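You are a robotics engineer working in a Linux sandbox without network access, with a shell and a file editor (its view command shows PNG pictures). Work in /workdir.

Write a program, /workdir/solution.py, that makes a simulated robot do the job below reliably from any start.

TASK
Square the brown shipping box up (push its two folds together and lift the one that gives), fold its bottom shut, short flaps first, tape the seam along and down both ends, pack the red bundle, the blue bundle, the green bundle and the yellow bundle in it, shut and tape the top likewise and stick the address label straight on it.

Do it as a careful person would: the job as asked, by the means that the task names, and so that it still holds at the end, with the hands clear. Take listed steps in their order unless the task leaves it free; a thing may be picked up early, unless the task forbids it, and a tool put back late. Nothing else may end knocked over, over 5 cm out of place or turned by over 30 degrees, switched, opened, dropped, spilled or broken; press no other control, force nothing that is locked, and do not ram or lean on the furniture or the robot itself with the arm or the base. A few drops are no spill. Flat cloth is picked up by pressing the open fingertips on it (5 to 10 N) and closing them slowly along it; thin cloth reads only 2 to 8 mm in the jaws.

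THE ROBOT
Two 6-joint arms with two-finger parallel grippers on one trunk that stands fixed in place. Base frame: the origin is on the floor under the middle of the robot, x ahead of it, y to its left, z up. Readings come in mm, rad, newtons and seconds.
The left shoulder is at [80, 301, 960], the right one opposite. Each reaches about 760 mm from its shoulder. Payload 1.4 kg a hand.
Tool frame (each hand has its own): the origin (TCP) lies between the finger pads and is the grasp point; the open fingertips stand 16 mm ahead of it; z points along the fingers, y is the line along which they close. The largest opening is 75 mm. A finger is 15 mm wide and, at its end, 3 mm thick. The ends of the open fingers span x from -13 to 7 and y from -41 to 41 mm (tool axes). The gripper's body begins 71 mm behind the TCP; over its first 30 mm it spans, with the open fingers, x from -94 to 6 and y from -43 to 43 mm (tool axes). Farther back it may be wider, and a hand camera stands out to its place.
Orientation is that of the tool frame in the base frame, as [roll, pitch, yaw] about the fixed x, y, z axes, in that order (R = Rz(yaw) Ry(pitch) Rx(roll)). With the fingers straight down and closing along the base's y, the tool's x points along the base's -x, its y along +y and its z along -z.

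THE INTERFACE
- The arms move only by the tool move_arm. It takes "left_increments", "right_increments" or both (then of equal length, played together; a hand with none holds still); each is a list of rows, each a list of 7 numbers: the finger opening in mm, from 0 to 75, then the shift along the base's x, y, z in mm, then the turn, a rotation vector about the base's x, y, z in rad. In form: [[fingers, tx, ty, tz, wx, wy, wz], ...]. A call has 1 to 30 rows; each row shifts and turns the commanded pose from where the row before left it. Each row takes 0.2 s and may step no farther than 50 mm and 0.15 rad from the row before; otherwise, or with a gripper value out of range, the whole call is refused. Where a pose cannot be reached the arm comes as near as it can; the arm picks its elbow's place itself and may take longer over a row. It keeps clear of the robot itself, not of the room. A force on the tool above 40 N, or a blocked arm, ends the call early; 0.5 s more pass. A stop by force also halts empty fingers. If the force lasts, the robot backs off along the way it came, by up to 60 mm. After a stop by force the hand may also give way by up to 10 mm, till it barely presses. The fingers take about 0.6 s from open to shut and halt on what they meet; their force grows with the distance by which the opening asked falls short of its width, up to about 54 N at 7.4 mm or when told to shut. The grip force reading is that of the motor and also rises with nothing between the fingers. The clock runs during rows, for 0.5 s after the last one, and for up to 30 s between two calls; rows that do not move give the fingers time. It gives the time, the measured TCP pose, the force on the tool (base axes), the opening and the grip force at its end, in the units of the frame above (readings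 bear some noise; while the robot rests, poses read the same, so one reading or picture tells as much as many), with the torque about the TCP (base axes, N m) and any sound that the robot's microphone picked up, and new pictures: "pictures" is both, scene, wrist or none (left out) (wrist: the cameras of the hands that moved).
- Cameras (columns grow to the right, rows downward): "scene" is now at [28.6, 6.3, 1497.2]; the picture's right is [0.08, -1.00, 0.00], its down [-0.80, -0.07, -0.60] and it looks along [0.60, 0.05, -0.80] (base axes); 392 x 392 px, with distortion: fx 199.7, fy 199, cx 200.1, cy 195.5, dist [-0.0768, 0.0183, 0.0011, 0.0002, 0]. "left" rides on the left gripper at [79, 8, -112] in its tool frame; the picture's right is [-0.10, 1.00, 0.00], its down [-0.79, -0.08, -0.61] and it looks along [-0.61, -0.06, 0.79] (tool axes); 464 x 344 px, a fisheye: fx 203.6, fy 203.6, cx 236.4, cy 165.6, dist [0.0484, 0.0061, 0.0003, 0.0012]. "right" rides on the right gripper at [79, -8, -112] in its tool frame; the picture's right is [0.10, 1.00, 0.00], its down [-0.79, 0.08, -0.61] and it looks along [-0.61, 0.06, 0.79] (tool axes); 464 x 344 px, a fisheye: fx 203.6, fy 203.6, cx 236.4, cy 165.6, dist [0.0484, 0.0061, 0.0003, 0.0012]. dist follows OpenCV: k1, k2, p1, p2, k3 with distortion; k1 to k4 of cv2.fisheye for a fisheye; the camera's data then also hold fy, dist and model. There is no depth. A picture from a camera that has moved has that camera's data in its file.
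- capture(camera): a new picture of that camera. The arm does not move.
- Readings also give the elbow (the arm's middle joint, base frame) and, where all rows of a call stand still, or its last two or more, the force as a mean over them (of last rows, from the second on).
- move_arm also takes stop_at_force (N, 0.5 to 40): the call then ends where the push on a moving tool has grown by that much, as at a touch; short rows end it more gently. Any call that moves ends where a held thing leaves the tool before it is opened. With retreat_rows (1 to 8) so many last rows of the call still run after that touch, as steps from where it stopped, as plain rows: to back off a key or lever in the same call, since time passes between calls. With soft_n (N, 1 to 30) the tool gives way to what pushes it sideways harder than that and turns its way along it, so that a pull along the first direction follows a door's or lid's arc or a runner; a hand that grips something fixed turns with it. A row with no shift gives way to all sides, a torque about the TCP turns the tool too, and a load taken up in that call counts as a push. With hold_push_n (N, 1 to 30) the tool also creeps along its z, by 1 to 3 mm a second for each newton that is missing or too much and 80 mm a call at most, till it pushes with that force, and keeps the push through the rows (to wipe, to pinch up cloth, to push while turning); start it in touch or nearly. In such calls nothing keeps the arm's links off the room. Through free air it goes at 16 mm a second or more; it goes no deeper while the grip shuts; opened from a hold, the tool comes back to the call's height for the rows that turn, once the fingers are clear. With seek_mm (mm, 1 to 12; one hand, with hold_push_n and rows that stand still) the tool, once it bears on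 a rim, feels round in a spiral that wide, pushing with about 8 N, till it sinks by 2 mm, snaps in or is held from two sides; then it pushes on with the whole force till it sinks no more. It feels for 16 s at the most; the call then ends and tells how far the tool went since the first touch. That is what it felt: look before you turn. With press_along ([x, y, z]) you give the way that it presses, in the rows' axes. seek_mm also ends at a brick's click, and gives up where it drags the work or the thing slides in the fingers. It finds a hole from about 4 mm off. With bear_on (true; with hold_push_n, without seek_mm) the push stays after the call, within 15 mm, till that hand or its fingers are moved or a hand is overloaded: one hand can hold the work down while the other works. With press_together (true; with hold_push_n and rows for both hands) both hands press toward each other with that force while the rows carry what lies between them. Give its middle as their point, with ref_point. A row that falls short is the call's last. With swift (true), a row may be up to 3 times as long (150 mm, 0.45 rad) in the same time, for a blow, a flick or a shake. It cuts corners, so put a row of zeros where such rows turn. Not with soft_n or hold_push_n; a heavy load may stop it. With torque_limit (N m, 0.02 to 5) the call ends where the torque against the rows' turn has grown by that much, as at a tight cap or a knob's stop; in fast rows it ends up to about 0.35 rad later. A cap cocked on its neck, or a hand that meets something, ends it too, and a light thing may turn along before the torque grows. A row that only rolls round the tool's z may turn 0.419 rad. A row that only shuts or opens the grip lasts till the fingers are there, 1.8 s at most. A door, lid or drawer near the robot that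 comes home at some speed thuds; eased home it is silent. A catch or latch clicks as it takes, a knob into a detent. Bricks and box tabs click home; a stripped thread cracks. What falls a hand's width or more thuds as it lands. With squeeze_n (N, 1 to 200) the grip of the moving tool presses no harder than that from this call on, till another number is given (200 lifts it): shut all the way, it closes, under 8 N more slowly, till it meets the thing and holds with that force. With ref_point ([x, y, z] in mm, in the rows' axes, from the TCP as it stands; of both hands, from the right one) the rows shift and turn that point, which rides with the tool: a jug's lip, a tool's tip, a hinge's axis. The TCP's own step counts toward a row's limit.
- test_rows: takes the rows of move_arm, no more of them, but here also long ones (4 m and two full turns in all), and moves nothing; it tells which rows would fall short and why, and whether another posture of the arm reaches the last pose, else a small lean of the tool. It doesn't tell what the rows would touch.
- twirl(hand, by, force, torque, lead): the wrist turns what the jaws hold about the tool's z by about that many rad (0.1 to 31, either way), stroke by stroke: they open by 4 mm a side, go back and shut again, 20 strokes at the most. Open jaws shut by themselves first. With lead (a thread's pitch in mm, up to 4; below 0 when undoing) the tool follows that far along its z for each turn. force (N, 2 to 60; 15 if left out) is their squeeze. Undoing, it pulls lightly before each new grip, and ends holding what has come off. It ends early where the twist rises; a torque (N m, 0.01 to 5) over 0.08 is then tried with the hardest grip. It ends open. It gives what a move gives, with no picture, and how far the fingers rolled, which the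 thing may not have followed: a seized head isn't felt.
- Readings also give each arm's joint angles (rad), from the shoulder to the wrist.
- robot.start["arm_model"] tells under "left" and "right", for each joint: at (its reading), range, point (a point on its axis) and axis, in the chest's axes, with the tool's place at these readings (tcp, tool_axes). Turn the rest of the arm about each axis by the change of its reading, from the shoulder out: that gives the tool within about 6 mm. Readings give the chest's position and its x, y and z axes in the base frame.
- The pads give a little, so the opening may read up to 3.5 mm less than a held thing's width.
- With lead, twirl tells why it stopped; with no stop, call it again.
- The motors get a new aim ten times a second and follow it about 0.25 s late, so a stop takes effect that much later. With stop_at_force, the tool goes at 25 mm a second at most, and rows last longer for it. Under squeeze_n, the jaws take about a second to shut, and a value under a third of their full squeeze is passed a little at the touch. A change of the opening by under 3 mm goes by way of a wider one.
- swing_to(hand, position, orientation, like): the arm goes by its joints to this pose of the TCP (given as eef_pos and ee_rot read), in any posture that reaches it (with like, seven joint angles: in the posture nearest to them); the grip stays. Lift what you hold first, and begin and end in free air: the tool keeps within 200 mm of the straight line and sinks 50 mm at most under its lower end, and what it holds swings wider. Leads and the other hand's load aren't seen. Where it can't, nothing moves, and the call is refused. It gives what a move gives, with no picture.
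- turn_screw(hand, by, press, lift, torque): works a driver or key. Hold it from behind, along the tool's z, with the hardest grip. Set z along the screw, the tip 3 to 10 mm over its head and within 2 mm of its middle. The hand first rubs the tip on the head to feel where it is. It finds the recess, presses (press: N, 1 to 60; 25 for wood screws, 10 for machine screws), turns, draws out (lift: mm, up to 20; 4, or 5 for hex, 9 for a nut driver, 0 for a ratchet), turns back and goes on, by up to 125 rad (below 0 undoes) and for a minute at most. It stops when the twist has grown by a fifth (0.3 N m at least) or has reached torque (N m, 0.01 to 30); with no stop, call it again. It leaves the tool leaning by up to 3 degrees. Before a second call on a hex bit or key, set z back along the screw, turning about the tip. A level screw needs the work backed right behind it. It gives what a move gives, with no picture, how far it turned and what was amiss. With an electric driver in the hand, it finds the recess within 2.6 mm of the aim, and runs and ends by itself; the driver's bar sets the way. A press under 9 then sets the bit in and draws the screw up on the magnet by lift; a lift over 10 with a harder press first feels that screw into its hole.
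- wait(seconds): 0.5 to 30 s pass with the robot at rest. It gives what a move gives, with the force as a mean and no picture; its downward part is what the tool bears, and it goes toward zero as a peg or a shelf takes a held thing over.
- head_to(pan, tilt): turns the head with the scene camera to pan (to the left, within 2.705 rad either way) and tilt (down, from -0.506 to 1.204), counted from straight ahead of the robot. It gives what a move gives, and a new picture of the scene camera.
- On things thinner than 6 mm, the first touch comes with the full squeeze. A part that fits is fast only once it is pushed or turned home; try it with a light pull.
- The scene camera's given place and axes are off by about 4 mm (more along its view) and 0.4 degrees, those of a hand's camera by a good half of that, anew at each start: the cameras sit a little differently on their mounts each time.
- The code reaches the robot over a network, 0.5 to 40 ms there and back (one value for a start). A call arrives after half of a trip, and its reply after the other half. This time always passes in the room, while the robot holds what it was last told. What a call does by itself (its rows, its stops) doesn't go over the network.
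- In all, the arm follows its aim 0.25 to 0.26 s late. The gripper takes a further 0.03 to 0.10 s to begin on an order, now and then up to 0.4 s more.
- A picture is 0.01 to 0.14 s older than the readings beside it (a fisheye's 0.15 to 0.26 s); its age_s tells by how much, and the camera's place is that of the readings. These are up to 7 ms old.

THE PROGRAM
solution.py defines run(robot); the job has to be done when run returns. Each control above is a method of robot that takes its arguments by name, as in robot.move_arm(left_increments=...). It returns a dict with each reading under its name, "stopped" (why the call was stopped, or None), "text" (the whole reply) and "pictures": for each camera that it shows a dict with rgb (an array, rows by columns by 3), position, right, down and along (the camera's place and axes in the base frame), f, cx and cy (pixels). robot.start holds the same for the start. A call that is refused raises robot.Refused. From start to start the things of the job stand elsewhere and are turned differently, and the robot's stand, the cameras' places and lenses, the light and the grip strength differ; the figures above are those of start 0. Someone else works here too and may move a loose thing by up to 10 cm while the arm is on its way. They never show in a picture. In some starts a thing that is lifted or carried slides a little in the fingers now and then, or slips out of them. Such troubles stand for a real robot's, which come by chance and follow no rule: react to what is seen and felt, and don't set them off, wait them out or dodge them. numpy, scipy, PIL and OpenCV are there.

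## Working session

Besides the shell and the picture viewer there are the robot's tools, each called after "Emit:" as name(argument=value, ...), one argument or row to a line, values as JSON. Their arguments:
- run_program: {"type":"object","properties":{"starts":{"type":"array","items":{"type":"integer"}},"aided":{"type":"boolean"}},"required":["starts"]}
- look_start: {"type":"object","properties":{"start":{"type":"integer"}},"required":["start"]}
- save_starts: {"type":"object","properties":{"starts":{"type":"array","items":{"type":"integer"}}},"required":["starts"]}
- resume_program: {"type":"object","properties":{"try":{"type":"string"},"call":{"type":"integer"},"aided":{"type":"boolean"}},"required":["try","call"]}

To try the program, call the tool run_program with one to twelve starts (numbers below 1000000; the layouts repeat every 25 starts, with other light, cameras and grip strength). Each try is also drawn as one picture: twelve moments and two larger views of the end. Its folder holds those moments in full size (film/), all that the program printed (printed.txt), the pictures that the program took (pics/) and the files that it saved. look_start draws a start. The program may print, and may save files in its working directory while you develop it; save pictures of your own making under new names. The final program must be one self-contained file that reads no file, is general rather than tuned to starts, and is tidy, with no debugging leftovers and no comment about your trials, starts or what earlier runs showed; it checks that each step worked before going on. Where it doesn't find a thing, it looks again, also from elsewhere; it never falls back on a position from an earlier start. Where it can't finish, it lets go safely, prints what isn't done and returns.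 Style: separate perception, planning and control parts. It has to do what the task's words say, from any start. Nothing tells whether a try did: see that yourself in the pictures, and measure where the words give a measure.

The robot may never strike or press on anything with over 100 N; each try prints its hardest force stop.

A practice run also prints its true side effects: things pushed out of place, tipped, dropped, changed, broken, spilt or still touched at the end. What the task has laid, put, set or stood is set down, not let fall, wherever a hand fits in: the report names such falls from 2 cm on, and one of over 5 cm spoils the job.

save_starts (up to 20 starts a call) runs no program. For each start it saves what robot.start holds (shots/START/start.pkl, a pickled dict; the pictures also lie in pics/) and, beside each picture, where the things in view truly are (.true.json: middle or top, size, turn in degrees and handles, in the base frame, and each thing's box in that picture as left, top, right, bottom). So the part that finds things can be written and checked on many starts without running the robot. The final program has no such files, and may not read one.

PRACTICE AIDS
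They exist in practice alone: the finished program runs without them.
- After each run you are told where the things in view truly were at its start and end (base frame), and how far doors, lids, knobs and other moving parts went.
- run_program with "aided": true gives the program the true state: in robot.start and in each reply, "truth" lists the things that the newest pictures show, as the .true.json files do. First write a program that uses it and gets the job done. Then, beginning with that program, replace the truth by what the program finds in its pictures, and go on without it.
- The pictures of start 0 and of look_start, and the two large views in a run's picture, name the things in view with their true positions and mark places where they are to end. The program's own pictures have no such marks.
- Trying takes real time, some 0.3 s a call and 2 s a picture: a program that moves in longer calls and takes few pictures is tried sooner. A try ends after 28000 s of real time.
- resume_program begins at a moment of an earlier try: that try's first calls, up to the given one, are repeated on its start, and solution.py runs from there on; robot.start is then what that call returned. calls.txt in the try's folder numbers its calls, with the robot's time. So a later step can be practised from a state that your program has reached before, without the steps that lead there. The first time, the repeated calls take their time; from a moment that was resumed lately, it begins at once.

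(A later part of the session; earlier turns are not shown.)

```bash
cd /workdir && wc -l src/*.py && ls runs | tail -20 && grep -n "stance\|Trying\|gun" runs/072_start114/out.txt | cut -c1-200 | head -60
```

```text
   193 src/a_geom.py
   227 src/b_things.py
   128 src/c0_view.py
   151 src/c1_match.py
    97 src/c2_calib.py
   140 src/c3_eyes.py
   164 src/d_planning.py
   225 src/e0_handling.py
   133 src/e1_box.py
   207 src/e2_top.py
   261 src/f_control.py
   216 src/g0_handling.py
   537 src/g1_job.py
  2679 total
069_start101
070_start104
070_start30
070_start55
070_start77
070_start80
071_start110
071_start111
071_start112
071_start113
071_start114
071_start125
071_start126
071_start127
071_start128
071_start129
071_start130
071_start131
072_start114
073_start129
2:[231] see1 gun [ 638 -288] -25 moved120 err[  98  -83 -179] 
3:[236] see2 gun NOT FOUND 
4:[242] see2 gun NOT FOUND 
6:Trying again: the robot stopped a move (out of reach).
8:[255] see1 gun [ 580 -285] -28 moved57 
9:[259] see2 gun [ 576 -292] -29 moved8 err[ 90 -93 180] 
10:[264] see2 gun NOT FOUND 
11:[266] see1 gun [ 581 -289] -28 moved6 
12:[270] see2 gun NOT FOUND 
14:Trying again: the robot stopped a move (out of reach).
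15:[283] see1 gun [ 570 -213] -9 moved77 
16:[287] see2 gun [ 567 -215] -10 moved4 err[ 113  -56 -180] 
17:[303] stance None None None true [[277.0, -561.0, 908.0]] 90
18:[306] stance None None None true [[277.0, -561.0, 908.0]] 90
19:[307] stance 1 0.56 [ 570. -585.  760.] true [[277.0, -561.0, 908.0]] 90
20:[307] see1 gun [ 690 -598] -6 err[442  -6 -26] 
21:[311] see2 gun NOT FOUND 
22:[313] see1 gun NOT FOUND 
23:[317] see2 gun NOT FOUND 
24:[322] see2 gun NOT FOUND 
25:[326] see1 gun NOT FOUND 
26:[331] see1 gun NOT FOUND 
27:Trying again: the tape gun isn't to be seen.
28:[336] see1 gun NOT FOUND 
29:[337] see1 gun NOT FOUND 
30:[341] see2 gun NOT FOUND 
31:[346] see2 gun NOT FOUND 
32:[350] see1 gun NOT FOUND 
33:[355] see1 gun NOT FOUND 
46:    job.take_gun()
48:  File "solution.py", line 2417, in take_gun
49:    self.lay_gun_flat()
51:  File "solution.py", line 2412, in lay_gun_flat
52:    self.shift("gun", [])
63:<run_path>.Trouble: the tape gun isn't to be seen
```

```bash
cd /workdir && cat src/e0_handling.py
```

```text
# ============================================================================
# Planning: moving things about on the table
# ============================================================================
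class Touch:
    """A hand on a thing: its pose in the thing's frame, its opening, and its way off in the thing's axes."""

    def __init__(self, arm, local, width, away=None, thicker=6):
        self.arm, self.local, self.width = arm, local, width
        self.thicker = thicker      # by how much the thing may be thicker here than where it is usually held
        self.away = 45 * EZ - 30 * local[:3, 2] if away is None else vec(*away)

    def at(self, frame, off=0.0):
        return frame @ shifted(self.local, off * self.away)

    def way_in(self, frame):
        return [self.at(frame, off) for off in (1, 0.6, 0.3, 0)]


class Plan:
    """The hands on a thing, and the frames through which they take it."""

    def __init__(self, touches, way=(), result=None):
        self.touches, self.way, self.result = list(touches), list(way), result
        self.arms = [t.arm for t in self.touches]


def footprint(parts, margin=0.0):
    return np.vstack([type(p)(p.place, 2 * p.half + (0, 2 * margin, 0)).filling(30) for p in parts if p.half[2]])


class TablePlanner:
    """Chooses grasps, and places for the flat box, the bundles and the tape gun."""
    FIXED = ("leaflet", "feeder")
    TAPING_GRASP = pose((40, 0, -6), ry(-10) @ rz(180) @ DOWN)      # the only way round that reaches the box's ends
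    GUN_LOOKOUT = pose((370, -410, 1000), rz(35) @ ry(-15) @ DOWN)

    def __init__(self, left, right, scene):
        self.left, self.right, self.scene = left, right, scene

    def arm_for(self, name):
        return self.left if name in BUNDLES else self.right

    def spot(self, x, y, margin):
        """A point on the table, taken a little nearer if the instruction card stands within the margin behind it."""
        edge = apply(self.scene.places["leaflet"], np.outer(np.linspace(-1, 1, 20), EY * LEAFLET.half))
        return vec(np.clip(edge[np.abs(edge[:, 1] - y) < 100, 0].min(initial=np.inf) - margin, x - 22, x), y, TABLE)

    @property
    def station(self):
        """Where the box is worked on."""
        return self.spot(np.clip(self.scene.places["table"][0, 3] + 120, 435, 470), 25, 170)

    @staticmethod
    def parked(arm):
        """Out of the scene camera's view."""
        return pose((200, 560 * arm.side, 1000), rz(50 * arm.side) @ DOWN)

    def vantage_points(self):
        """Tool poses from which both hand cameras see the flat box and the instruction card, in varied postures."""
        target = self.scene.box.foot[:3, 3] + (90, 0, 20)

        def looking(arm, x, y, z, roll):
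            eye = vec(x, y * arm.side, z)
            return placed(eye, aim(target - eye, -EZ) @ rz(roll * arm.side) @ ry(18), (79, 0, -112))

        cameras = [(450, 400, 930, 0), (450, 280, 1000, 45), (250, 250, 1000, 90),
                   (250, 100, 1000, -90), (250, -50, 1000, 0), (250, 250, 1000, -90)]
        return [{self.left: looking(self.left, *cameras[a]), self.right: looking(self.right, *cameras[b])}
                for a, b in ((2, 5), (1, 3), (0, 4), (4, 0), (3, 1), (5, 2))]

    def lookouts(self, name):
        """A hand, and poses from which its camera sees what the box may hide from the head."""
        arm = self.arm_for(name)
        return arm, [pose((x, y * arm.side, 960), rz(turn * arm.side) @ ry(-pitch) @ DOWN)
                     for x, y, turn, pitch in ((440, 320, -30, 10), (260, 400, 0, -10))]

    def way_out(self, arm):
        """A short straight way to more room."""
        T, things = arm.goal, self.scene.blocks()
        if Sweep(arm, [T], arm.grip, things, None).room() > 2 * ROOMY:
            return T
        ways = [60 * unit(up * EZ - back * T[:3, 2] + aside * arm.side * EY)
                for up, back, aside in ((1, 0, 0), (1, 1, 0), (0, 1, 0), (1, 0, 2), (1, 1, 1))]
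        options = [(shifted(T, way), 0, [Sweep(arm, [shifted(T, way / 2), shifted(T, way)], arm.grip, things, None)])
                   for way in ways]
        return best_few(options, 1, -np.inf)[0][1]

    def sweeps(self, arm, poses, width, *without, held=()):
        """The poses against the things, and against the table, which the hand may come closer to."""
        return [Sweep(arm, poses, width, self.scene.only("table"), allow=1.0, gain=4.0),
                Sweep(arm, poses, width, self.scene.blocks("table", *without), held)]

    def room_at(self, points, places, blocks):
        """For each place of a thing, how far its points stay from the blocks, and its middle from the table's rim."""
        points = apply(np.array(places), points)
        top = self.scene.only("table")[0]
        inside = -top.excess(apply(inv(top.place), points.mean(1)))[:, :2].max(1)
        return np.minimum(inside - 48, clearance(points, 0, blocks))

    def in_the_way(self, name, zone):
        return clearance(apply(self.scene.frame(name), footprint(self.scene.parts(name))), 0, zone) < 0

    def neighbours(self, name):
        """The box and the bundles that lie close to a bundle, the nearest first."""
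        points = apply(self.scene.frame(name), footprint(PARTS[name]))
        gaps = {other: min(block.distance(points).min() for block in self.scene.only(other))
                for other in ("box", *BUNDLES) if other != name and other not in self.scene.packed and self.scene.knows(other)}
        return [other for other in sorted(gaps, key=gaps.get) if gaps[other] < 150]

    def grasps(self, name, pitches=(0, 15, 30, 42, 50), offsets=(0, -25, -45), place=None):
        """The best ways (merit, touch) to take a bundle or the gun where it lies, or the best one at a given place."""
        def option(local, width, cost):
            touch = Touch(self.arm_for(name), local, width)
            return touch, cost, self.sweeps(touch.arm, touch.way_in(place), width, name)

        place, count = (self.scene.frame(name), 8) if place is None else (place, 1)
        if name == "gun":
            options = [option(pose((u, 0, -4), ry(-pitch) @ DOWN), width, 0.05 * (pitch - u - width))
                       for pitch, u, width in product(pitches, (30, 10), (55, 42)) if not self.scene.gun_stance]
            return best_few(options, count) or best_few(self.fallen_gun_grasps(pitches, place), 3 * count)
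        return best_few((option(pose(R=rz(turn)) @ placed((u, 0, -8), ry(-pitch) @ DOWN, NAIL), width,
                                -0.1 * u - 0.5 * (width - 72))
                         for turn, pitch, u, width in product((0, 180), pitches, offsets, (72, 60))), count)

    def fallen_gun_grasps(self, pitches, place):
        """Options for taking the gun by its handle from any side, or by its roll if it stands on edge."""
        arm, stance, gun = self.right, self.scene.stance("gun"), [part.at(place) for part in self.scene.parts("gun")]
        spots = [(EX * u, slant, abs(slant) / 5, 54) for u in (45, 10, -25) for slant in (0, -20, 20, -36, 36)]
        if abs(stance[2, 2]) < 0.5:
            spots.append((ROLL, 0, 32, OPEN))
        for (point, slant, short, width), turn, pitch in product(spots, (0, 180), pitches):
            axes = rz(bearing(stance[:3, 0]) + turn) @ rx(slant) @ ry(-pitch) @ DOWN
            touch = Touch(arm, placed(apply(stance, point), axes, EZ * short), width, thicker=width - 34)
            way = touch.way_in(place)
            yield touch, 0.3 * abs(slant) - 0.04 * point[0], [
                *self.sweeps(arm, way, width, "gun"), Sweep(arm, way, width, gun, gain=3.0)]

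    def taping_grasp(self):
        return Touch(self.right, self.TAPING_GRASP, 55, (-8, 0, 58))

    def take_gun(self):
        touch = self.taping_grasp()
        sweeps = self.sweeps(self.right, touch.way_in(self.scene.frame("gun")), touch.width, "gun")
        return choose([(Plan([touch]), 0, sweeps)], "take the tape gun")

    def free_places(self, name, zone, for_use=False, without=()):
        """Places outside the zone, each with a cost that is low if the thing can be taken there for its use."""
        arm, height = (self.right, 29) if name == "gun" else (self.left, 17)
        radii, turns = ((range(230, 561, 25), (-112, -98, -85, -72, -35, 0, 35, 72, 85, 98, 112)) if name == "gun" else
                        (range(290, 511, 27), (-30, 0, 30, 150, 180, 210)))
        places = np.array([pose((*arm.chain.base[:2], TABLE + height), rz(way)) @ pose(EX * radius, rz(turn))
                           for radius in radii for way in np.arange(-70, 70, 1500 / radius) for turn in turns])
        things, points = self.scene.blocks(name, "table", *without), footprint(PARTS[name])
        places = places[self.room_at(points[::9], places, things + zone) > -20]
        room = np.minimum(self.room_at(points, places, things) - 8, self.room_at(points, places, zone))
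        if name == "gun":
            ways = places[:, None] @ np.array(self.taping_grasp().way_in(pose()))
            spare = MM_PER_RAD * arm.chain.slack(arm.solve(ways, rough=True)).min(1)
            spare = np.minimum(spare, arm_clearance(arm, arm.solve(ways[:, -1]), things, 55, ()))
        else:
            spare = clearance(apply(places, footprint(PARTS[name], 18)), 0, things)
        costs = 12 * ramp(spare, 22, 8) + 20 * (spare < 8) + 6 * ramp(room, 20, 6)
        fit = (room > 6) & ((costs <= 20) | (not for_use))
        near_rim = ramp(self.room_at(points, places, []), 75, 10)       # should it slip, it would fall to the floor
        return list(zip(places[fit], (costs + 5 * near_rim)[fit]))

    def leavings(self, name, touch):
        """Ways to set a thing down: the touch, the parts in the hand that may jut out of its place, and a cost.

        If the hand can't lay the gun flat, it leaves it to tip over onto its side plate, or at least stands it on edge.
        """
        arm, grasp = touch.arm, inv(self.scene.stance(name)) @ touch.local
        body = apply(grasp, [point for point in hand_outline(OPEN) if point[2] < -30])
        if name != "gun" or body[:, 2].min() > -17:
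            return [(Touch(arm, grasp, min(touch.width, 62)), (), 0)]
        held, width = [part.at(inv(grasp)) for part in PARTS[name]], min(touch.width + 10, OPEN)
        stances = [(propped(lean, edge), cost)
                   for lean, cost in ((25, 0), (40, 3), (55, 8), (90, 60)) for edge in GUN_EDGES]
        return [(Touch(arm, stance @ grasp, width, 20 * EZ - 65 * (stance @ grasp)[:3, 2]), held, cost)
                for stance, cost in stances + [(GUN_STANCES[1], 120)] if apply(stance, body)[:, 2].min() > -17]

    def move(self, name, places, grasps=None):
        """Take a thing to one of the places (with their costs). The plan's result is the touch that leaves it there."""
        now = grasps[0][1].arm.goal if grasps else self.scene.frame(name)
        places = sorted(((place, cost + 0.01 * gap(now, place)[0]) for place, cost in places), key=lambda p: p[1])
        frames, things = np.reshape([place for place, _ in places], (-1, 4, 4)), self.scene.blocks("table", name)
        ways = [(touch, leaving, held, cost - merit) for merit, touch in grasps or self.grasps(name)
                for leaving, held, cost in self.leavings(name, touch)]
        options = []
        for touch, leaving, held, awkward in ways:
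            reached = touch.arm.chain.slack(touch.arm.solve(frames @ leaving.local, rough=True)) > 0
            options += [(Plan([touch], [place], leaving), cost + awkward,
                         [Sweep(touch.arm, leaving.way_in(place), leaving.width, things, held)])
                        for place, cost in list(compress(places, reached))[:min(250, 2000 // len(ways))]]
        return choose(options, f"move the {NAMES[name]}")

    def rake(self, name, zone):
        """Press on a thing that can't be grasped where it lies, and draw it nearer and into line with the arm."""
        now, parts, stance = self.scene.frame(name), self.scene.parts(name), self.scene.stance(name)
        arm, things = self.arm_for(name), self.scene.blocks(name, "table")
        out = rz(bearing((now @ stance)[:3, 3] - arm.chain.base))
        spots, turns = [(vec(u, 0, 17), abs(u) / 12) for u in (-48, -25, 0, 25, 48)], range(-50, 51, 25)
        if name == "gun":
            top = apply(stance, ROLL) + EZ * (55 - 28 * abs(stance[2, 2]))
            spots, turns = [(top - now[:3, :3].T @ out @ EX * nearer, nearer / 6) for nearer in (0, 30)], [0]
        ways, options = [], []
        for heading, far, turn in product((*range(-90, 91, 15), *range(120, 241, 30)), (40, 80, 120, 170), turns):
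            way = between(now, nudged(now, *(out @ rz(heading) @ EX * -far)[:2], turn), 5)
            room, end = self.room_at(footprint(parts), way, things), way[-1] @ stance
            if room[1:].min() > min(room[0] - 1, 8):
                reach = end[:2, 3] - arm.chain.base[:2]
                askew = abs(wrap(bearing(end[:3, 0]) - bearing(reach), 180))
                beside = self.room_at(footprint(parts, 18), way[-1:], things + zone)[0]
                awkward = max(0, math.hypot(*reach) + 2 * askew - 570, 320 - math.hypot(*reach))
                ways.append((0.15 * awkward + 12 * ramp(beside, 15, -15) + 0.02 * far, way))
        for cost, way in sorted(ways, key=lambda w: w[0])[:50]:
            merit = max([-10, *(merit for merit, _ in self.grasps(name, (10, 30, 48), (0, -45), way[-1]))])
            for pitch, (spot, odd) in product((12, 30, 38, 45, 50), spots):
                touch = Touch(arm, placed(spot, now[:3, :3].T @ out @ ry(-pitch) @ DOWN, NAIL), 24)
                poses = [touch.at(now, 1), *(touch.at(frame) for frame in way)]
                odd += np.interp(pitch, (12, GRIPPING, 45, 50), (4, 0, 5, 30))
                options.append((Plan([touch], way[1:]), cost + odd - merit, self.sweeps(arm, poses, touch.width, name)))
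        return choose(options, f"draw the {NAMES[name]} nearer")
```

```bash
cd /workdir && cat src/g0_handling.py
```

```text
# ============================================================================
# Control: looking, grasping and recovering
# ============================================================================
class Handler:
    """What all steps of the job share."""
    GRIPPED = {"gun": (22, (110, 10, 0), 4.0), **{c: (44, (0, 0, 0), 0.8) for c in BUNDLES}}   # width, middle, weight

    def __init__(self, robot):
        self.scene = Scene()
        self.rig, self.eyes = Rig(robot, self.scene), Eyes(self.scene)
        self.arms = self.left, self.right = self.rig.left, self.rig.right
        self.plan = Planner(self.left, self.right, self.scene)

    def attempt(self, step, *args, tries=4):
        """Do a step; if it goes wrong, let go and begin it anew from what is seen."""
        for remaining in reversed(range(tries)):
            try:
                self.seek_fallen_gun()
                return step(*args)
            except Trouble as trouble:
                if not remaining or isinstance(trouble, Spoilt):
                    raise
                print(f"Trying again: {trouble}.")
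                self.let_go()

    def let_go(self):
        """Stop pushing, back off, and set down whatever is still held."""
        rig = self.rig
        for arm in self.arms:
            if arm.load and arm.width < self.GRIPPED[arm.thing][0] / 2:
                arm.carry(None)
            arm.grip = arm.grip if arm.thing else max(arm.grip, min(arm.width + 14, OPEN))
        with suppress(Trouble):
            rig.press({arm: EASE for arm in self.arms}, rest=3)
        with suppress(Trouble):
            rig.move({arm: self.plan.way_out(arm) for arm in self.arms}, step=15)
        for arm in 3 * self.arms:
            if arm.load:
                with suppress(Trouble):
                    self.set_aside(arm)
        with suppress(Trouble):
            self.park(*(arm for arm in self.arms if not arm.thing))

    def park(self, *arms):
        self.rig.travel({arm: self.plan.parked(arm) for arm in arms})

    def views(self, *arms, show_held=False):
        return [self.rig.view(camera, show_held) for camera in ("scene", *(arm.name for arm in arms))]

    def locate(self, name, *arms):
        """Find a thing with the scene camera and these arms' cameras. If need be, look from elsewhere, and tell so."""
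        rig = self.rig
        if name == "box":       # the hands' cameras are too close to it to be of much use
            sighting = self.eyes.find(name, self.views())
            if sighting and sighting.shown > 0.4:
                return True
        if self.eyes.find(name, self.views(*arms)):
            return True
        self.park(*(arm for arm in self.arms if arm.idle))
        (arm, lookouts), found = self.plan.lookouts(name), self.eyes.find(name, self.views())
        for lookout in lookouts if arm.idle else ():
            with suppress(NoRoom):
                if not found:
                    rig.travel({arm: lookout})
                    found = self.eyes.find(name, self.views(arm))
                    self.park(arm)
        for pan in (0.45 * arm.side, -0.45 * arm.side):
            if not found:
                rig.turn_head(pan)
                found = self.eyes.find(name, self.views())
                rig.turn_head(0.0)
        if not found:
            raise Trouble(f"the {NAMES[name]} isn't to be seen")
        return False

    def seek_fallen_gun(self):
        """If the gun has left the hand other than flat on the table, see from two sides which way up it is."""
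        if self.scene.gun_stance is None and not self.right.thing:
            self.right.grip = OPEN
            self.park(*self.arms)
            views = self.views()
            self.eyes.find_fallen_gun(views)
            self.rig.travel({self.right: self.plan.GUN_LOOKOUT})
            self.eyes.find_fallen_gun([*views, self.rig.view("right")])

    def approach(self, name, planning, *args):
        """Bring the hands close to a thing, and look again from there: it may have been moved meanwhile."""
        self.locate(name)
        stayed = False
        for _ in range(4):
            plan, before = planning(*args), self.scene.frame(name)
            self.hover(plan, before)
            if stayed:      # it lies where it did, but didn't show from here
                self.eyes.find(name, self.views(*plan.arms))
            hovering = stayed or self.locate(name, *plan.arms)
            now = self.scene.frame(name)
            stayed = near(before, now, 18, 0.12)
            if hovering and stayed:
                plan = planning(*args)
                if not all(near(t.arm.goal, t.at(now, 1), 45, 0.3) for t in plan.touches):
                    self.hover(plan, now)
                self.reach(plan, now, 1)
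                self.rig.settle(*plan.arms)
                return plan
        raise Trouble(f"the {NAMES[name]} doesn't stay where it was seen")

    def hover(self, plan, frame):
        goals = {arm: self.plan.parked(arm) for arm in self.arms if arm.idle}
        for touch in plan.touches:
            if touch.arm.load:
                raise Trouble(f"the {NAMES[touch.arm.thing]} hasn't been set down")
            goals[touch.arm], touch.arm.grip = touch.at(frame, 1), touch.width
        self.rig.travel(goals)

    def reach(self, plan, frame, off=0.0, step=15, rest=0):
        for touch in plan.touches:
            touch.arm.grip = touch.width
        self.rig.move({t.arm: t.at(frame, off) for t in plan.touches}, step, rest)

    def follow(self, plan, step=15):
        self.rig.move({t.arm: [t.at(frame) for frame in plan.way] for t in plan.touches}, step, rest=2)

    def pick(self, name, planning, *args):
        plan = self.approach(name, planning, *args)
        (touch,), (arm,), frame, stance = plan.touches, plan.arms, self.scene.frame(name), self.scene.gun_stance
        self.reach(plan, frame, rest=1)
        for _ in range(2):
            self.rig.settle(arm, within=3, rounds=1)
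            if arm.pose[2, 3] > arm.goal[2, 3] + 12:
                raise Trouble(f"the fingers came down on top of the {NAMES[name]}")
        self.rig.jaws({arm: SHUT}, rows=5)
        width, middle, weight = self.GRIPPED[name]
        if not width * 0.7 < arm.width < width + touch.thicker:
            raise Trouble(f"the jaws shut to {arm.width:.0f} mm on the {NAMES[name]}")
        arm.carry(name, inv(self.scene.stance(name)) @ touch.local, (middle, weight))
        self.scene.take(name)
        self.rig.move({arm: [shifted(touch.at(frame), EZ * 20), touch.at(frame, 1)]}, 15)
        if name == "gun" and ((arm.pose - arm.goal) @ inv(arm.grasp) @ (*ROLLER, 1))[2] > 6:
            self.rig.move({arm: (touch.at(frame), -4 * EZ)}, 12, rest=1)        # the hand rode high: it bore too little
            self.release(arm, touch.width)
            self.scene.places[name], self.scene.gun_stance = frame, stance
            raise Trouble("the tape gun slid in the jaws")
        return plan

    def check_grasp(self, arm):
        grasp = self.eyes.grasp(arm, self.views(arm, show_held=True))
        far, turn = gap(grasp, arm.grasp)
        arm.carry(arm.thing, grasp, self.GRIPPED[arm.thing][1:])
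        if far > 30 or turn > 0.25:
            raise Trouble(f"the {NAMES[arm.thing]} has slid in the jaws")

    def put(self, plan):
        (arm,), (place,), touch = plan.arms, plan.way, plan.result
        name, flat = arm.thing, near(touch.local, arm.grasp, 1, 0.01)
        self.rig.travel({arm: touch.at(place, 1)})
        self.rig.settle(arm)
        self.rig.move({arm: [shifted(touch.at(place), EZ * 20), shifted(touch.at(place), -EZ)]}, 12, rest=1)
        self.release(arm, arm.width + 16 if flat else touch.width)
        self.scene.put(name, place)
        if name == "gun" and flat:
            self.scene.gun_stance = 0
        self.rig.move({arm: touch.at(place, 1)}, 20)

    def release(self, arm, width):
        arm.carry(None)
        self.rig.press({arm: EASE})
        self.rig.jaws({arm: width})

    def set_aside(self, arm):
        grasp = [(0, Touch(arm, arm.grasp, arm.width + 16))]
        places = self.plan.free_places(arm.thing, self.plan.work_zone())
        places += [(place, cost + 40) for place, cost in self.plan.free_places(arm.thing, [])]
        self.put(self.plan.move(arm.thing, places, grasp))

    def shift(self, name, zone, for_use=False):
        """Take a bundle or the gun out of the zone, or at least nearer."""
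        try:
            plan = self.pick(name, lambda: self.plan.move(name, self.plan.free_places(name, zone, for_use)))
        except NoRoom:
            if self.plan.grasps(name):
                raise
            self.drag(name, self.approach(name, self.plan.rake, name, zone), 10 if name == "gun" else 5)
        else:
            self.put(plan)

    def clear(self, zone, names):
        """Make room: move these things out of the zone, as far as that can be done."""
        shifts = dict.fromkeys(names, 0)
        while True:
            self.park(*self.arms)
            view = self.views()
            blocking = [n for n in names if self.eyes.find(n, view) and self.plan.in_the_way(n, zone) and shifts[n] < 3]
            for name in sorted(blocking, key=shifts.get):
                with suppress(NoRoom):
                    self.shift(name, zone)
                    shifts[name] += 1
                    break
            else:
                return

    def drag(self, name, plan, newtons):
        """Press on a thing and slide it over the table."""
        frame = self.scene.frame(name)
        self.reach(plan, frame, step=12)
        for arm in plan.arms:
            arm.push_point = NAIL
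        self.rig.press({arm: -EZ * newtons for arm in plan.arms}, rest=2)
        ahead = {t.arm: (t.at(plan.way[-1]) - t.at(frame))[:3, 3] for t in plan.touches}
        self.rig.press({arm: newtons * (0.3 * way / max(np.linalg.norm(way), 20) - EZ) for arm, way in ahead.items()}, rest=0)
        self.follow(plan, 12)
        self.rig.press({arm: -EZ * newtons for arm in plan.arms})
        self.rig.press({arm: EASE for arm in plan.arms})
        self.scene.put(name, plan.way[-1])
        self.rig.move({t.arm: [shifted(t.arm.goal, EZ * 15), t.at(plan.way[-1], 1)] for t in plan.touches}, 15)
```

```bash
cd /workdir && cat src/g1_job.py
```

```text
# ============================================================================
# Control: the steps of the job
# ============================================================================
class Job(Handler):
    def __init__(self, robot):
        super().__init__(robot)
        self.loose, self.gun_home, self.label_spot = ["gun", *BUNDLES], None, None
        self.lane = self.steering = 0.0     # how far left of the seam the roller should run, and how much more it is told

    def steps(self):
        def shutting(end):
            return [(f"folding the {end} shut", self.fold_flaps), (f"taping the {end}", self.tape)]

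        return [("looking the table over", self.survey),
                ("making room", self.make_room),
                ("squaring the box up", self.square),
                ("standing the box bottom up", self.stand_up),
                *shutting("bottom"),
                ("turning the box over", self.turn_over),
                *((f"packing the {NAMES[name]}", self.pack, name) for name in BUNDLES),
                *shutting("top"),
                ("sticking the label on", self.label),
                ("putting the tape gun back", self.put_gun_back)]

    def survey(self):
        """Find everything, and calibrate the arms on the flat box and the instruction card."""
        rig, scene = self.rig, self.scene
        self.park(*self.arms)
        rig.turn_head(0.0)
        views = self.views()
        self.eyes.survey(views[0])
        for name in NAMES:
            if not self.eyes.find(name, views):
                self.locate(name)
        for goals in self.plan.vantage_points():
            with suppress(NoRoom):
                rig.travel(goals)
                views += [rig.view(hand) for hand in HANDS]
        self.park(*self.arms)
        calibration = Calibration(rig.arms, views, scene.box.foot, scene.places["leaflet"])
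        if np.median(calibration.agreement) < 0.6 or calibration.agreement[0] < 0.5:
            raise Trouble("the cameras' views of the box don't agree")
        rig.adopt(calibration)
        foot, scene.places["leaflet"] = calibration.things(calibration.values)
        scene.put("box", foot)
        views = self.views()
        scene.places["table"] = find_table(views[0])
        for name in NAMES:
            self.eyes.find(name, views)
        self.eyes.lit_card, self.gun_home = self.eyes.brightness(views[0], scene.box), scene.frame("gun")

    def make_room(self):
        """Clear the things from around the flat box, and slide it to where both hands reach it well."""
        self.locate("box")
        foot = self.plan.squaring_place()
        self.clear(self.plan.work_zone() + self.plan.squaring_zone(foot), self.loose)
        for _ in range(3):
            if near(self.scene.box.foot, foot, 16, 0.07):
                return
            self.drag("box", self.approach("box", self.plan.slide, foot), 7)
            self.scene.box = self.scene.box.changed(shear=min(self.scene.box.shear, 10))    # the hands flatten it
            self.locate("box", *self.arms)
        raise Trouble("the flat box doesn't slide")

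    def square(self):
        """Push the folds together, lift the right one, and bend the walls past square so that they stay there."""
        if self.scene.box.shear > Carton.FLAT:
            if self.is_square():
                return
            self.make_room()
        plan = self.approach("box", self.plan.squaring)
        box, flat = self.scene.box, self.scene.box.raised(Carton.FLAT)
        self.left.push_point, self.right.push_point = TIP, FOLD_FINGER - 8 * EZ
        self.reach(plan, box.foot, 0.15, rest=1)
        self.rig.settle(*self.arms)
        self.reach(plan, box.foot, step=8)
        if box.shear < 27:
            self.scene.box = flat.raised(15)
            self.open_folds(flat)
        self.overbend(flat)
        if not self.is_square():
            raise Trouble("the box doesn't stay square")

    def is_square(self):
        return 72 < self.eyes.shear(self.views(), [self.scene.box.raised(angle) for angle in (85, 50, 15)]) < 120

    def open_folds(self, flat):
        """The creases give only to a hard push. It has to ease as they do, or the box would snap open."""
        for giving in (7, 11):
            stages = [(2, 0), (2, 28)], [(giving, 28)], [(15, 17), (22, 11), (32, 7), (45, 4)]      # shear, push
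            for stage, step in zip(stages, (5, 4, 7)):
                self.rig.move({self.left: [bracing(flat, n) for _, n in stage],
                               self.right: [lifting(flat, *stop) for stop in stage]}, step, rest=3)
            if self.eyes.shear(self.views(), [flat.raised(angle) for angle in (10, 40)]) > 27:
                return
            self.rig.move({self.right: [lifting(flat, angle, 4) for angle in (30, 15, 2)]}, 12)
        self.scene.box = flat
        raise Trouble("the box doesn't open")

    def overbend(self, flat):
        rig, left, right = self.rig, self.left, self.right
        rising = [lifting(flat, angle, 2) for angle in range(54, 100, 9) if angle > self.scene.box.shear]
        rig.move({left: bracing(flat, 2), right: [*rising, lifting(flat, 100, 1, 3)]}, 12)
        rig.withdraw(left, *np.array([(-10, 45, 50), (-60, 190, 150)]) @ flat.foot[:3, :3].T)
        rig.move({right: [lifting(flat, angle, 1, 2) for angle in range(105, 136, 5)]}, 12)
        rig.wait(4)
        easing_off = zip(range(130, 79, -10), (8, 12, 12, 15, 26, 45))
        rig.move({right: [lifting(flat, angle, up=up) for angle, up in easing_off]}, 10)
        rig.withdraw(right, (-50, -120, 20))

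    def stand_up(self):
        if not self.scene.box.upright:
            self.clear(self.plan.work_zone() + self.plan.turning_zone(self.scene.box.foot), self.loose)
            self.quarter_turn([(self.plan.folding_place @ pose(R=rz(90)), -8), *self.plan.feet(9)])

    def true_up(self):
        """With both ends open the box skews easily, and would then collapse. A squeeze by open hands sets it square."""
        scene, place, across = self.scene, self.plan.folding_place, pose(R=rz(90))
        self.locate("box")
        for remaining in reversed(range(4)):
            skew = self.eyes.shear(self.views(), [scene.box.settled().changed(shear=a) for a in (90, 76, 104)]) - 90
            if not remaining or abs(skew) < 5 and near(scene.box.foot, place, 25, 0.08):
                break
            scene.box = scene.box.changed(foot=scene.box.foot @ across, stance=rz(-90))
            with suppress(NoRoom):
                self.tip(0, [(place @ across, 0)])
        scene.box = scene.box.changed(shear=90.0)

    def turn_over(self):
        """Two quarter turns bring the taped bottom down."""
        feet = self.plan.feet(0)
        self.clear(self.plan.work_zone() + self.plan.turning_zone(feet[0][0]), self.loose)
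        while self.scene.box.lower != Carton.SHUT:
            if abs(self.scene.box.yaw) > 10:
                self.tip(0, feet)
            self.quarter_turn(feet)

    def quarter_turn(self, feet):
        with suppress(NoRoom):
            return self.tip(90, feet)
        self.tip(0, self.plan.turning_feet(feet))
        self.tip(90, feet)

    def tip(self, angle, feet):
        """Squeeze the box between the hands, turn it and set it down."""
        plan = self.approach("box", self.plan.turn, angle, feet)
        before = self.scene.box
        self.reach(plan, before.foot, step=7)
        for arm in self.arms:
            arm.push_point = NAIL
        for way in ([before.foot], plan.way):
            self.rig.move({t.arm: [(t.at(frame), -7.5 * t.arm.side * frame[:3, 1]) for frame in way]
                           for t in plan.touches}, 13, rest=2)
        self.rig.press({arm: EASE for arm in self.arms}, rest=2)
        self.scene.box = plan.result
        self.reach(plan, plan.way[-1], 1)
        if angle and not self.eyes.turned(self.views()[0], plan.result, before.changed(foot=feet[0][0])):
            raise Trouble("the box didn't turn with the hands")

    def bring_box(self, feet, leeway=(32, 0.15)):
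        """See to it that the upright box stands near the first of the feet, or at least on one of them."""
        self.locate("box")
        if not near(self.scene.box.foot, feet[0][0], *leeway):
            if self.scene.box.upper == Carton.SHUT:
                self.tip(0, feet)
            else:
                self.swing(feet[0][0])

    def swing(self, foot, *bends):
        """Pinch a flap, bend it to one of these angles, if any, and turn the box by it."""
        rig, left, right = self.rig, self.left, self.right
        plan = self.approach("box", self.plan.swing, foot, bends)
        box = self.scene.box
        self.reach(plan, box.foot, rest=1)
        rig.jaws({left: SHUT}, rows=4)
        if not 1 < left.width < 8:
            raise Trouble(f"the jaws shut to {left.width:.0f} mm on the flap")
        self.scene.box = plan.result.changed(foot=blend(box.foot, foot, 0.5))
        if bends:
            rig.move({left: plan.way[1:5]}, 12, rest=6)
        if right.push.any():
            rig.withdraw(right, *np.array([(20, 0, 40), (150, 0, 50)]) @ box.foot[:3, :3].T)
        rig.move({left: plan.way[5:-1]}, 20, rest=2)
        self.scene.box = plan.result
        rig.jaws({left: plan.touches[0].width})
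        rig.move({left: plan.way[-1]}, 20)

    def stroke(self, plan, arm, angles, newtons):
        """The stops that take a hand with its flap through angles, pushing so hard at each."""
        box, (k, posing) = self.scene.box, plan.result[arm]
        arm.push_point = RIGHT_NAIL if arm.grip else NAIL
        return [(box.foot @ posing(a), -n * (box.foot @ box.flap(k, a))[:3, 0]) for a, n in np.broadcast(angles, newtons)]

    def fold(self, plan, strokes, step=12, rest=2):
        self.rig.move({arm: self.stroke(plan, arm, *strokes[arm]) for arm in plan.arms if arm in strokes}, step, rest=rest)

    def on_flap(self, arm, k):
        """At what angle the fingertips stand about a flap's hinge, and how far from it."""
        out, _, up = apply(inv(self.scene.box.foot @ self.scene.box.flap(k, 0)) @ arm.pose, arm.push_point)
        return deg(math.atan2(-out, up)), math.hypot(out, up)

    def note_flap(self, k, angle):
        self.scene.box = self.scene.box.bent(k, angle)

    def fold_flaps(self):
        """A long flap jams on short ones that spring up, so it is tucked over them while a hand keeps them down."""
        along = self.plan.taping_feet
        if self.scene.packed and self.scene.box.upper == Carton.OPEN:
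            with suppress(NoRoom):      # the box has stood on this flap; leaning in, it would block the short ones
                self.swing(self.scene.box.foot, -14)
        if self.scene.box.upper[2] < 34:
            self.fold_short_flaps()
            self.swing(along[0][0], 72, 69, 66, 62)
        self.bring_box(along, (45, 0.2))
        self.fold_long_flaps()

    def fold_short_flaps(self):
        """Crease the short flaps as far as the contents allow. The right hand stays on its flap."""
        left, right = self.arms
        if self.scene.box.upper == self.scene.box.lower == Carton.OPEN:
            self.true_up()
        self.bring_box([(self.plan.folding_place, 0)], (32, 0.1))
        limit, firmly = (103, 7) if self.scene.packed else (152, 3.5)
        jobs = {right: (0, -8, limit)} if self.scene.box.upper[2] else {left: (1, -8, 152), right: (0, -8, limit)}
        plan = self.approach("box", self.plan.flaps, jobs)
        for k in (0, 1):
            self.note_flap(k, 88)
        angles = np.arange(2, 153, 10)
        newtons = np.interp(angles, (0, 55), (0, 3.5))
        self.fold(plan, {left: (angles, newtons),
                         right: (np.minimum(angles, limit), np.where(angles > limit, firmly, newtons))})
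        self.rig.wait(4)
        short = [arm for arm, (k, *_) in jobs.items() if self.on_flap(arm, k)[0] < (88, 132)[k]]
        angles = np.arange(140, 50, -12)
        self.fold(plan, {left: (angles, 0), right: (np.clip(angles, 100, limit), firmly / 2)}, 15, 0)
        if short:
            raise Trouble(f"the {short[0].name} short flap doesn't fold far enough")

    def fold_long_flaps(self):
        """Crease the long flaps in turn. The left hand stays astride its edge, so that the right can't shove the box."""
        rig, left, right, rests = self.rig, self.left, self.right, self.scene.box.upper
        plan = self.approach("box", self.plan.flaps, {left: (2, rests[2] - 8, 90), right: (3, rests[3] - 8, 90)})
        self.fold(plan, {left: ([rests[2]], 0), right: ([rests[3]], 0)}, rest=0)
        self.fold(plan, {left: (np.linspace(rests[2], 90, 8), np.linspace(1, 8, 8))})
        self.check_long_flap(left, 2)
        stops = self.stroke(plan, right, np.linspace(rests[3], 90, 12), [3, *np.linspace(5, 8, 11)])
        astride = self.stroke(plan, left, [90], 0)[0][0]
        rig.move({left: (astride, -11 * EZ)})
        rig.move({right: stops, left: [(astride, push * (-0.8, -0.8, 0) - 11 * EZ) for _, push in stops]}, 12, rest=2)
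        self.check_long_flap(right, 3)
        rig.wait(3)
        self.fold(plan, dict.fromkeys(self.arms, (range(90, 20, -10), (4, 2, 1, 0, 0, 0, 0))), 15, 0)

    def check_long_flap(self, arm, k):
        self.locate("box")
        angle, radius = self.on_flap(arm, k)
        if abs(angle - 90) > 19 or not 35 < radius < 92:
            self.note_flap(k, 0.8 * self.scene.box.upper[k])
            for arm in self.arms:
                self.rig.withdraw(arm, self.scene.box.foot[:3, :3] @ (0, 70 * arm.side, 60))
            raise Trouble("a long flap jams")
        self.note_flap(k, Carton.AJAR[k])

    def lay_gun_flat(self):
        """Turn a fallen gun back onto its side plate."""
        for _ in range(5):
            self.seek_fallen_gun()
            if self.scene.gun_stance == 0:
                return
            self.shift("gun", [])
        raise Trouble("the tape gun can't be laid the right way up")

    def take_gun(self):
        """Take the gun the way round that taping needs; turn it on the table first if that is out of reach."""
        self.lay_gun_flat()
        for zone in (self.plan.work_zone(), [], []):
            with suppress(NoRoom):
                return self.pick("gun", self.plan.take_gun)
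            with suppress(NoRoom):
                self.shift("gun", zone, for_use=True)
        return self.pick("gun", self.plan.take_gun)

    def hold_down(self, plan, newtons):
        self.left.push_point = NAIL
        touch, foot = plan.touches[0], self.scene.box.foot
        ajar = self.scene.box.upper != Carton.SHUT
        self.rig.move({self.left: [touch.at(foot, 0.65), (touch.at(foot, 0.35), -EZ * 6 * ajar),
                                   (touch.at(foot), -EZ * 10 * ajar), (touch.at(foot), -EZ * newtons)]}, 8, rest=2)
        self.scene.box = self.scene.box.changed(upper=Carton.SHUT)

    def roll(self, *stops, step=7):
        """Take the roller through stops (along the seam, height, tilt, push along, push down); tell what was heard."""
        box, arm = self.scene.box, self.right
        self.rig.heard, arm.push_point = "", apply(inv(arm.grasp), ROLLER)
        lane = box.foot @ pose(EY * (self.lane + self.steering))
        self.rig.move({arm: [(lane @ rolling(box, *stop) @ arm.grasp, -ahead * lane[:3, 0] - down * EZ)
                             for *stop, ahead, down in stops]}, step, rest=2)
        return self.rig.heard

    def lay(self, along_seam, tilt):
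        """Roll on along the lid. If the tape isn't heard coming off the roll, press harder and a little to either side."""
        arm, lane = self.right, self.lane
        for self.lane, push in ((lane, 9), (lane + 7, 10), (lane - 7, 11), (lane, 11)):
            heard = self.roll((along_seam, 12, tilt, 0, push))
            if "snap" in heard:
                raise Trouble("the tape parted too early")
            astray = apply(inv(self.scene.box.foot) @ arm.pose @ inv(arm.grasp), ROLLER)[1] - self.lane
            self.steering -= np.clip(0.7 * astray, -5, 5)
            if "rip" in heard:
                return

    def tape(self):
        """Lay one strip up the far end, along the seam and down the near end."""
        if self.seam_is_taped():
            return
        self.bring_box(self.plan.taping_feet, (32, 0.15) if self.plan.can_tape() else (5, 0.03))
        if not self.right.thing:
            self.take_gun()
        self.start_strip()
        self.finish_strip()
        self.park(self.left)
        self.set_aside(self.right)
        if not self.seam_is_taped():
            raise Trouble("the tape doesn't cover the whole seam")

    def seam_is_taped(self):
        """Whether it is, all along. Even a bit of tape at its far end keeps the flaps shut."""
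        self.scene.box = self.scene.box.changed(upper=Carton.AJAR)
        self.park(*self.arms)
        self.scene.box = self.scene.box.changed(upper=Carton.SHUT)
        self.locate("box")
        taped = self.eyes.tape(self.views()[0], self.scene.box)
        if not taped[1:4].all():
            self.scene.box = self.scene.box.changed(upper=Carton.AJAR)
        return taped.mean() > 0.9 and taped[-1]

    def start_strip(self):
        """While the left hand holds the flaps down, roll up the far end and a short way along the seam."""
        rig, right = self.rig, self.right
        rig.travel({right: self.scene.box.foot @ shifted(rolling(self.scene.box, -168, 20, 78), (0, -60, 0)) @ right.grasp})
        self.hold_down(self.approach("box", self.plan.hold), 17)
        self.locate("box", self.left)
        self.check_grasp(right)
        self.lane = self.steering = 0
        self.roll((-165, 10, 87, 0, 0), (-160, -46, 87, 0, 0), step=20)
        rig.settle(right)
        for self.lane, height, push in ((1, -46, 6.5), (1, -38, 7.5), (-11, -40, 7.5), (13, -40, 7.5)):
            if "rip" in self.roll((-148, height, 87, 0, 0), (-136, height, 87, 0, 0), (-136, height, 87, push, 0)):
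                break
        else:
            raise Trouble("the tape doesn't take hold on the box's end")
        self.roll((-136, -17, 87, 6.5, 0), (-136, -16, 87, 0, 0))
        self.steering = 7
        self.roll((-140, -4, 85, 0, 0), (-140, 30, 70, 0, 0), (-110, 32, 58, 0, 0), (-110, 20, 55, 0, 0),
                  (-110, 12, 55, 0, 1), (-110, 12, 55, 0, 9), step=12)
        self.lay(-64, 55)
        self.roll((-68, 12, 55, 0, 3))

    def finish_strip(self):
        """The left hand makes way and holds the box beside the seam; roll on, down the near end, and part the tape."""
        rig, left, foot = self.rig, self.left, self.scene.box.foot
        beside = self.plan.hold(beside=True)
        rig.move({left: [(shifted(left.goal, foot[:3, :3] @ way), -EZ * newtons)
                         for way, newtons in (((-8, 0, 0), 3), ((-45, 15, 8), 0), ((-55, 120, 35), 0))]}, 20)
        left.grip = beside.touches[0].width
        rig.travel({left: beside.touches[0].at(foot, 1)})
        self.hold_down(beside, 10)
        for along_seam, tilt in ((0, 50), (55, 46), (110, 42)):
            self.lay(along_seam, tilt)
        self.steering *= 0.4
        self.roll((116, 14, 40, 0, 2), (135, 14, 40, 0, 0), (155, 10, 40, 0, 0), (150, -14, 40, 0, 0))
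        rig.press({left: -17 * EZ})
        self.roll((136, -14, 40, 0, 0), (136, -14, 40, -7, 0))
        for self.lane, push in ((self.lane, 7), (self.lane + 8, 8.5), (self.lane - 8, 8.5)):
            if "rip" in self.roll((136, -56, 40, -push, 0)):
                break
        else:
            raise Trouble("the tape doesn't stick to the box's near end")
        self.roll((136, -56, 40, 0, 0))
        rig.move({self.right: self.plan.parting()}, 15)
        rig.withdraw(left, (0, 40, 60))

    def gun_is_back(self, *arms):
        self.locate("gun", *arms)
        return near(self.scene.frame("gun"), self.gun_home, 40, 0.25)

    def put_gun_back(self):
        self.lay_gun_flat()
        self.park(*self.arms)
        if self.gun_is_back():
            return
        self.locate("box")
        if not self.plan.gun_returns(self.gun_home):
            self.tip(0, self.plan.feet(0, aside=70))
        plan = self.pick("gun", lambda: self.plan.move("gun", self.plan.gun_returns(self.gun_home)))
        self.put(plan)
        if not self.gun_is_back(self.right):
            raise Trouble("the tape gun isn't back in its place")
        self.park(*self.arms)

    def lay_ready(self, name):
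        """Shift a bundle to where it can be taken for packing. If it is hemmed in, first shift what lies nearest."""
        zone = [Block(self.plan.packing_place, (290, 240, 400))]
        with suppress(NoRoom):
            return self.shift(name, zone, for_use=True)
        for neighbour in self.plan.neighbours(name):
            with suppress(NoRoom):
                if neighbour == "box":
                    self.swing(self.plan.feet(0, aside=-25)[0][0])
                else:
                    self.shift(neighbour, zone + [Drum(self.scene.frame(name), (260, 260, 200))])
                return self.shift(name, zone, for_use=True)
        raise Trouble(f"the {NAMES[name]} is out of the hand's reach")

    def pack(self, name):
        self.park(*self.arms)
        if self.scene.knows(name) or not self.slipped_in(name):
            self.take_bundle(name)
            self.lower_bundle(name)
        self.loose.remove(name)

    def slipped_in(self, name):
        """Whether a bundle that was lost on the way lies in the box."""
        self.locate("box")
        with suppress(NoRoom):
            self.rig.travel({self.left: self.plan.peering()})
            self.eyes.packed(name, self.rig.view("left"))
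        self.park(self.left)
        return name in self.scene.packed

    def take_bundle(self, name):
        for _ in range(6):
            self.bring_box([(self.plan.packing_place, 0)])
            with suppress(NoRoom):
                return self.pick(name, self.plan.take_for_packing, name)
            self.lay_ready(name)
        raise Trouble(f"the {NAMES[name]} can't be taken so that it fits into the box")

    def lower_bundle(self, name):
        rig, arm = self.rig, self.left
        rig.travel({arm: self.scene.box.foot @ choose(self.plan.lowering(arm.grasp), "lower the bundle")[0]})
        self.locate("box", arm)
        way = [self.scene.box.foot @ T for T in choose(self.plan.lowering(arm.grasp), "lower the bundle")]
        rig.move({arm: way[0]})
        rig.settle(arm)
        rig.move({arm: way[1:-1]}, 20, rest=1)
        rig.settle(arm, rounds=1)
        rig.move({arm: shifted(way[-1], -EZ)}, 10, rest=2)
        place = arm.pose @ inv(arm.grasp)
        self.release(arm, arm.width + 10)
        rig.move({arm: way[-2::-1]}, 20, rest=1)
        if not self.eyes.packed(name, rig.view(arm.name), pose(place[:3, 3], rz(bearing(place[:3, 0])))):
            raise Trouble(f"the {NAMES[name]} doesn't show in the box")

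    def label(self):
        """Peel the label off its feeder and stick it on one half of the lid, along the seam."""
        if not self.label_spot:
            if not self.right.thing:
                self.peel()
            self.stick()
        self.press_label(*self.label_spot)
        self.locate("box")
        wanted = self.scene.box.foot @ self.scene.box.lid @ pose(EY * self.label_spot[0])
        seen = self.eyes.label(self.views(), wanted)
        if seen is None or gap(seen, wanted)[0] > 40:
            self.label_spot = None
            raise Trouble("the label doesn't show on the lid")
        if gap(seen, wanted)[1] > rad(10):
            raise Spoilt("the label isn't straight")

    def peel(self):
        rig, arm = self.rig, self.right
        self.park(*self.arms)
        self.locate("box")
        for _ in range(3):
            if not self.plan.label_plans(self.scene.box, self.plan.peelings("gun")):
                self.tip(0, self.plan.label_feet())
                self.locate("box")
        for remedy in (self.put_gun_back, partial(self.shift, "gun", [Drum(self.scene.frame("feeder"), (420, 420, 200))])):
            if not self.plan.label_plans(self.scene.box, self.plan.peelings()):
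                with suppress(NoRoom):
                    remedy()
        plan = self.approach("feeder", self.plan.take_label)
        self.reach(plan, self.scene.frame("feeder"), step=8, rest=1)
        rig.settle(arm)
        rig.jaws({arm: SHUT}, rows=5)
        rig.move({arm: [shifted(arm.goal, EZ * up) for up in (8, 50, 110)]}, 7)
        arm.carry("label", plan.result)
        if not self.eyes.label_taken(self.views(arm)):
            arm.carry(None)
            raise Trouble("the label is still on its feeder")

    def stick(self):
        """Lay the label's far end on the lid, and hold it there while the jaws slide off."""
        rig, left, right, box, grasp = self.rig, self.left, self.right, self.scene.box, self.right.grasp
        side, slope, turn = best_few(self.plan.sticking(box, grasp), 1, -np.inf)[0][1]
        rig.travel({right: laying(box, side, slope, 110) @ grasp,
                    left: self.plan.smoothing(30, side + 120, turn).at(box.foot, 2)})
        self.locate("box", left)
        box = self.scene.box
        rig.move({right: laying(box, side, slope, 100) @ grasp})
        rig.settle(right)
        rig.move({right: [laying(box, side, slope, h) @ grasp for h in (70, 55, 40, 28, 15)]}, 5, rest=2)
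        self.smooth(30, side, turn)
        right.carry(None)
        self.label_spot = side, turn
        rig.jaws({right: 8}, rows=4)
        for stop, step in zip(slipping_off(right.goal), (4, 10)):
            rig.move({right: stop}, step, rest=1)
        rig.withdraw(left, EZ * 40)

    def press_label(self, side, turn):
        self.park(*self.arms)
        self.rig.travel({self.left: self.plan.smoothing(0, side, turn).at(self.scene.box.foot, 1)})
        for x in (0, -32):
            self.smooth(x, side, turn)
        self.rig.withdraw(self.left, EZ * 50)
        self.park(self.left)

    def smooth(self, *spot):
        arm, touch, foot = self.left, self.plan.smoothing(*spot), self.scene.box.foot
        arm.grip, arm.push_point = touch.width, NAIL
        self.rig.move({arm: [(arm.goal, EASE), shifted(arm.goal, EZ * 25 * arm.push.any()), touch.at(foot, 1)]}, 15)
        self.rig.move({arm: [touch.at(foot), (touch.at(foot), -9 * EZ)]}, 6, rest=4)


def run(robot):
    job = Job(robot)
    steps = job.steps()
    for k, (_, step, *args) in enumerate(steps):
        try:
            job.attempt(step, *args)
        except Exception as trouble:        # whatever it is, the hands must not stay on the work
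            print(f"Giving up: {trouble}. Not done: {'; '.join(s[0] for s in steps[k:])}.")
            job.let_go()
            return
    print("The box is packed, taped and labelled.")
```

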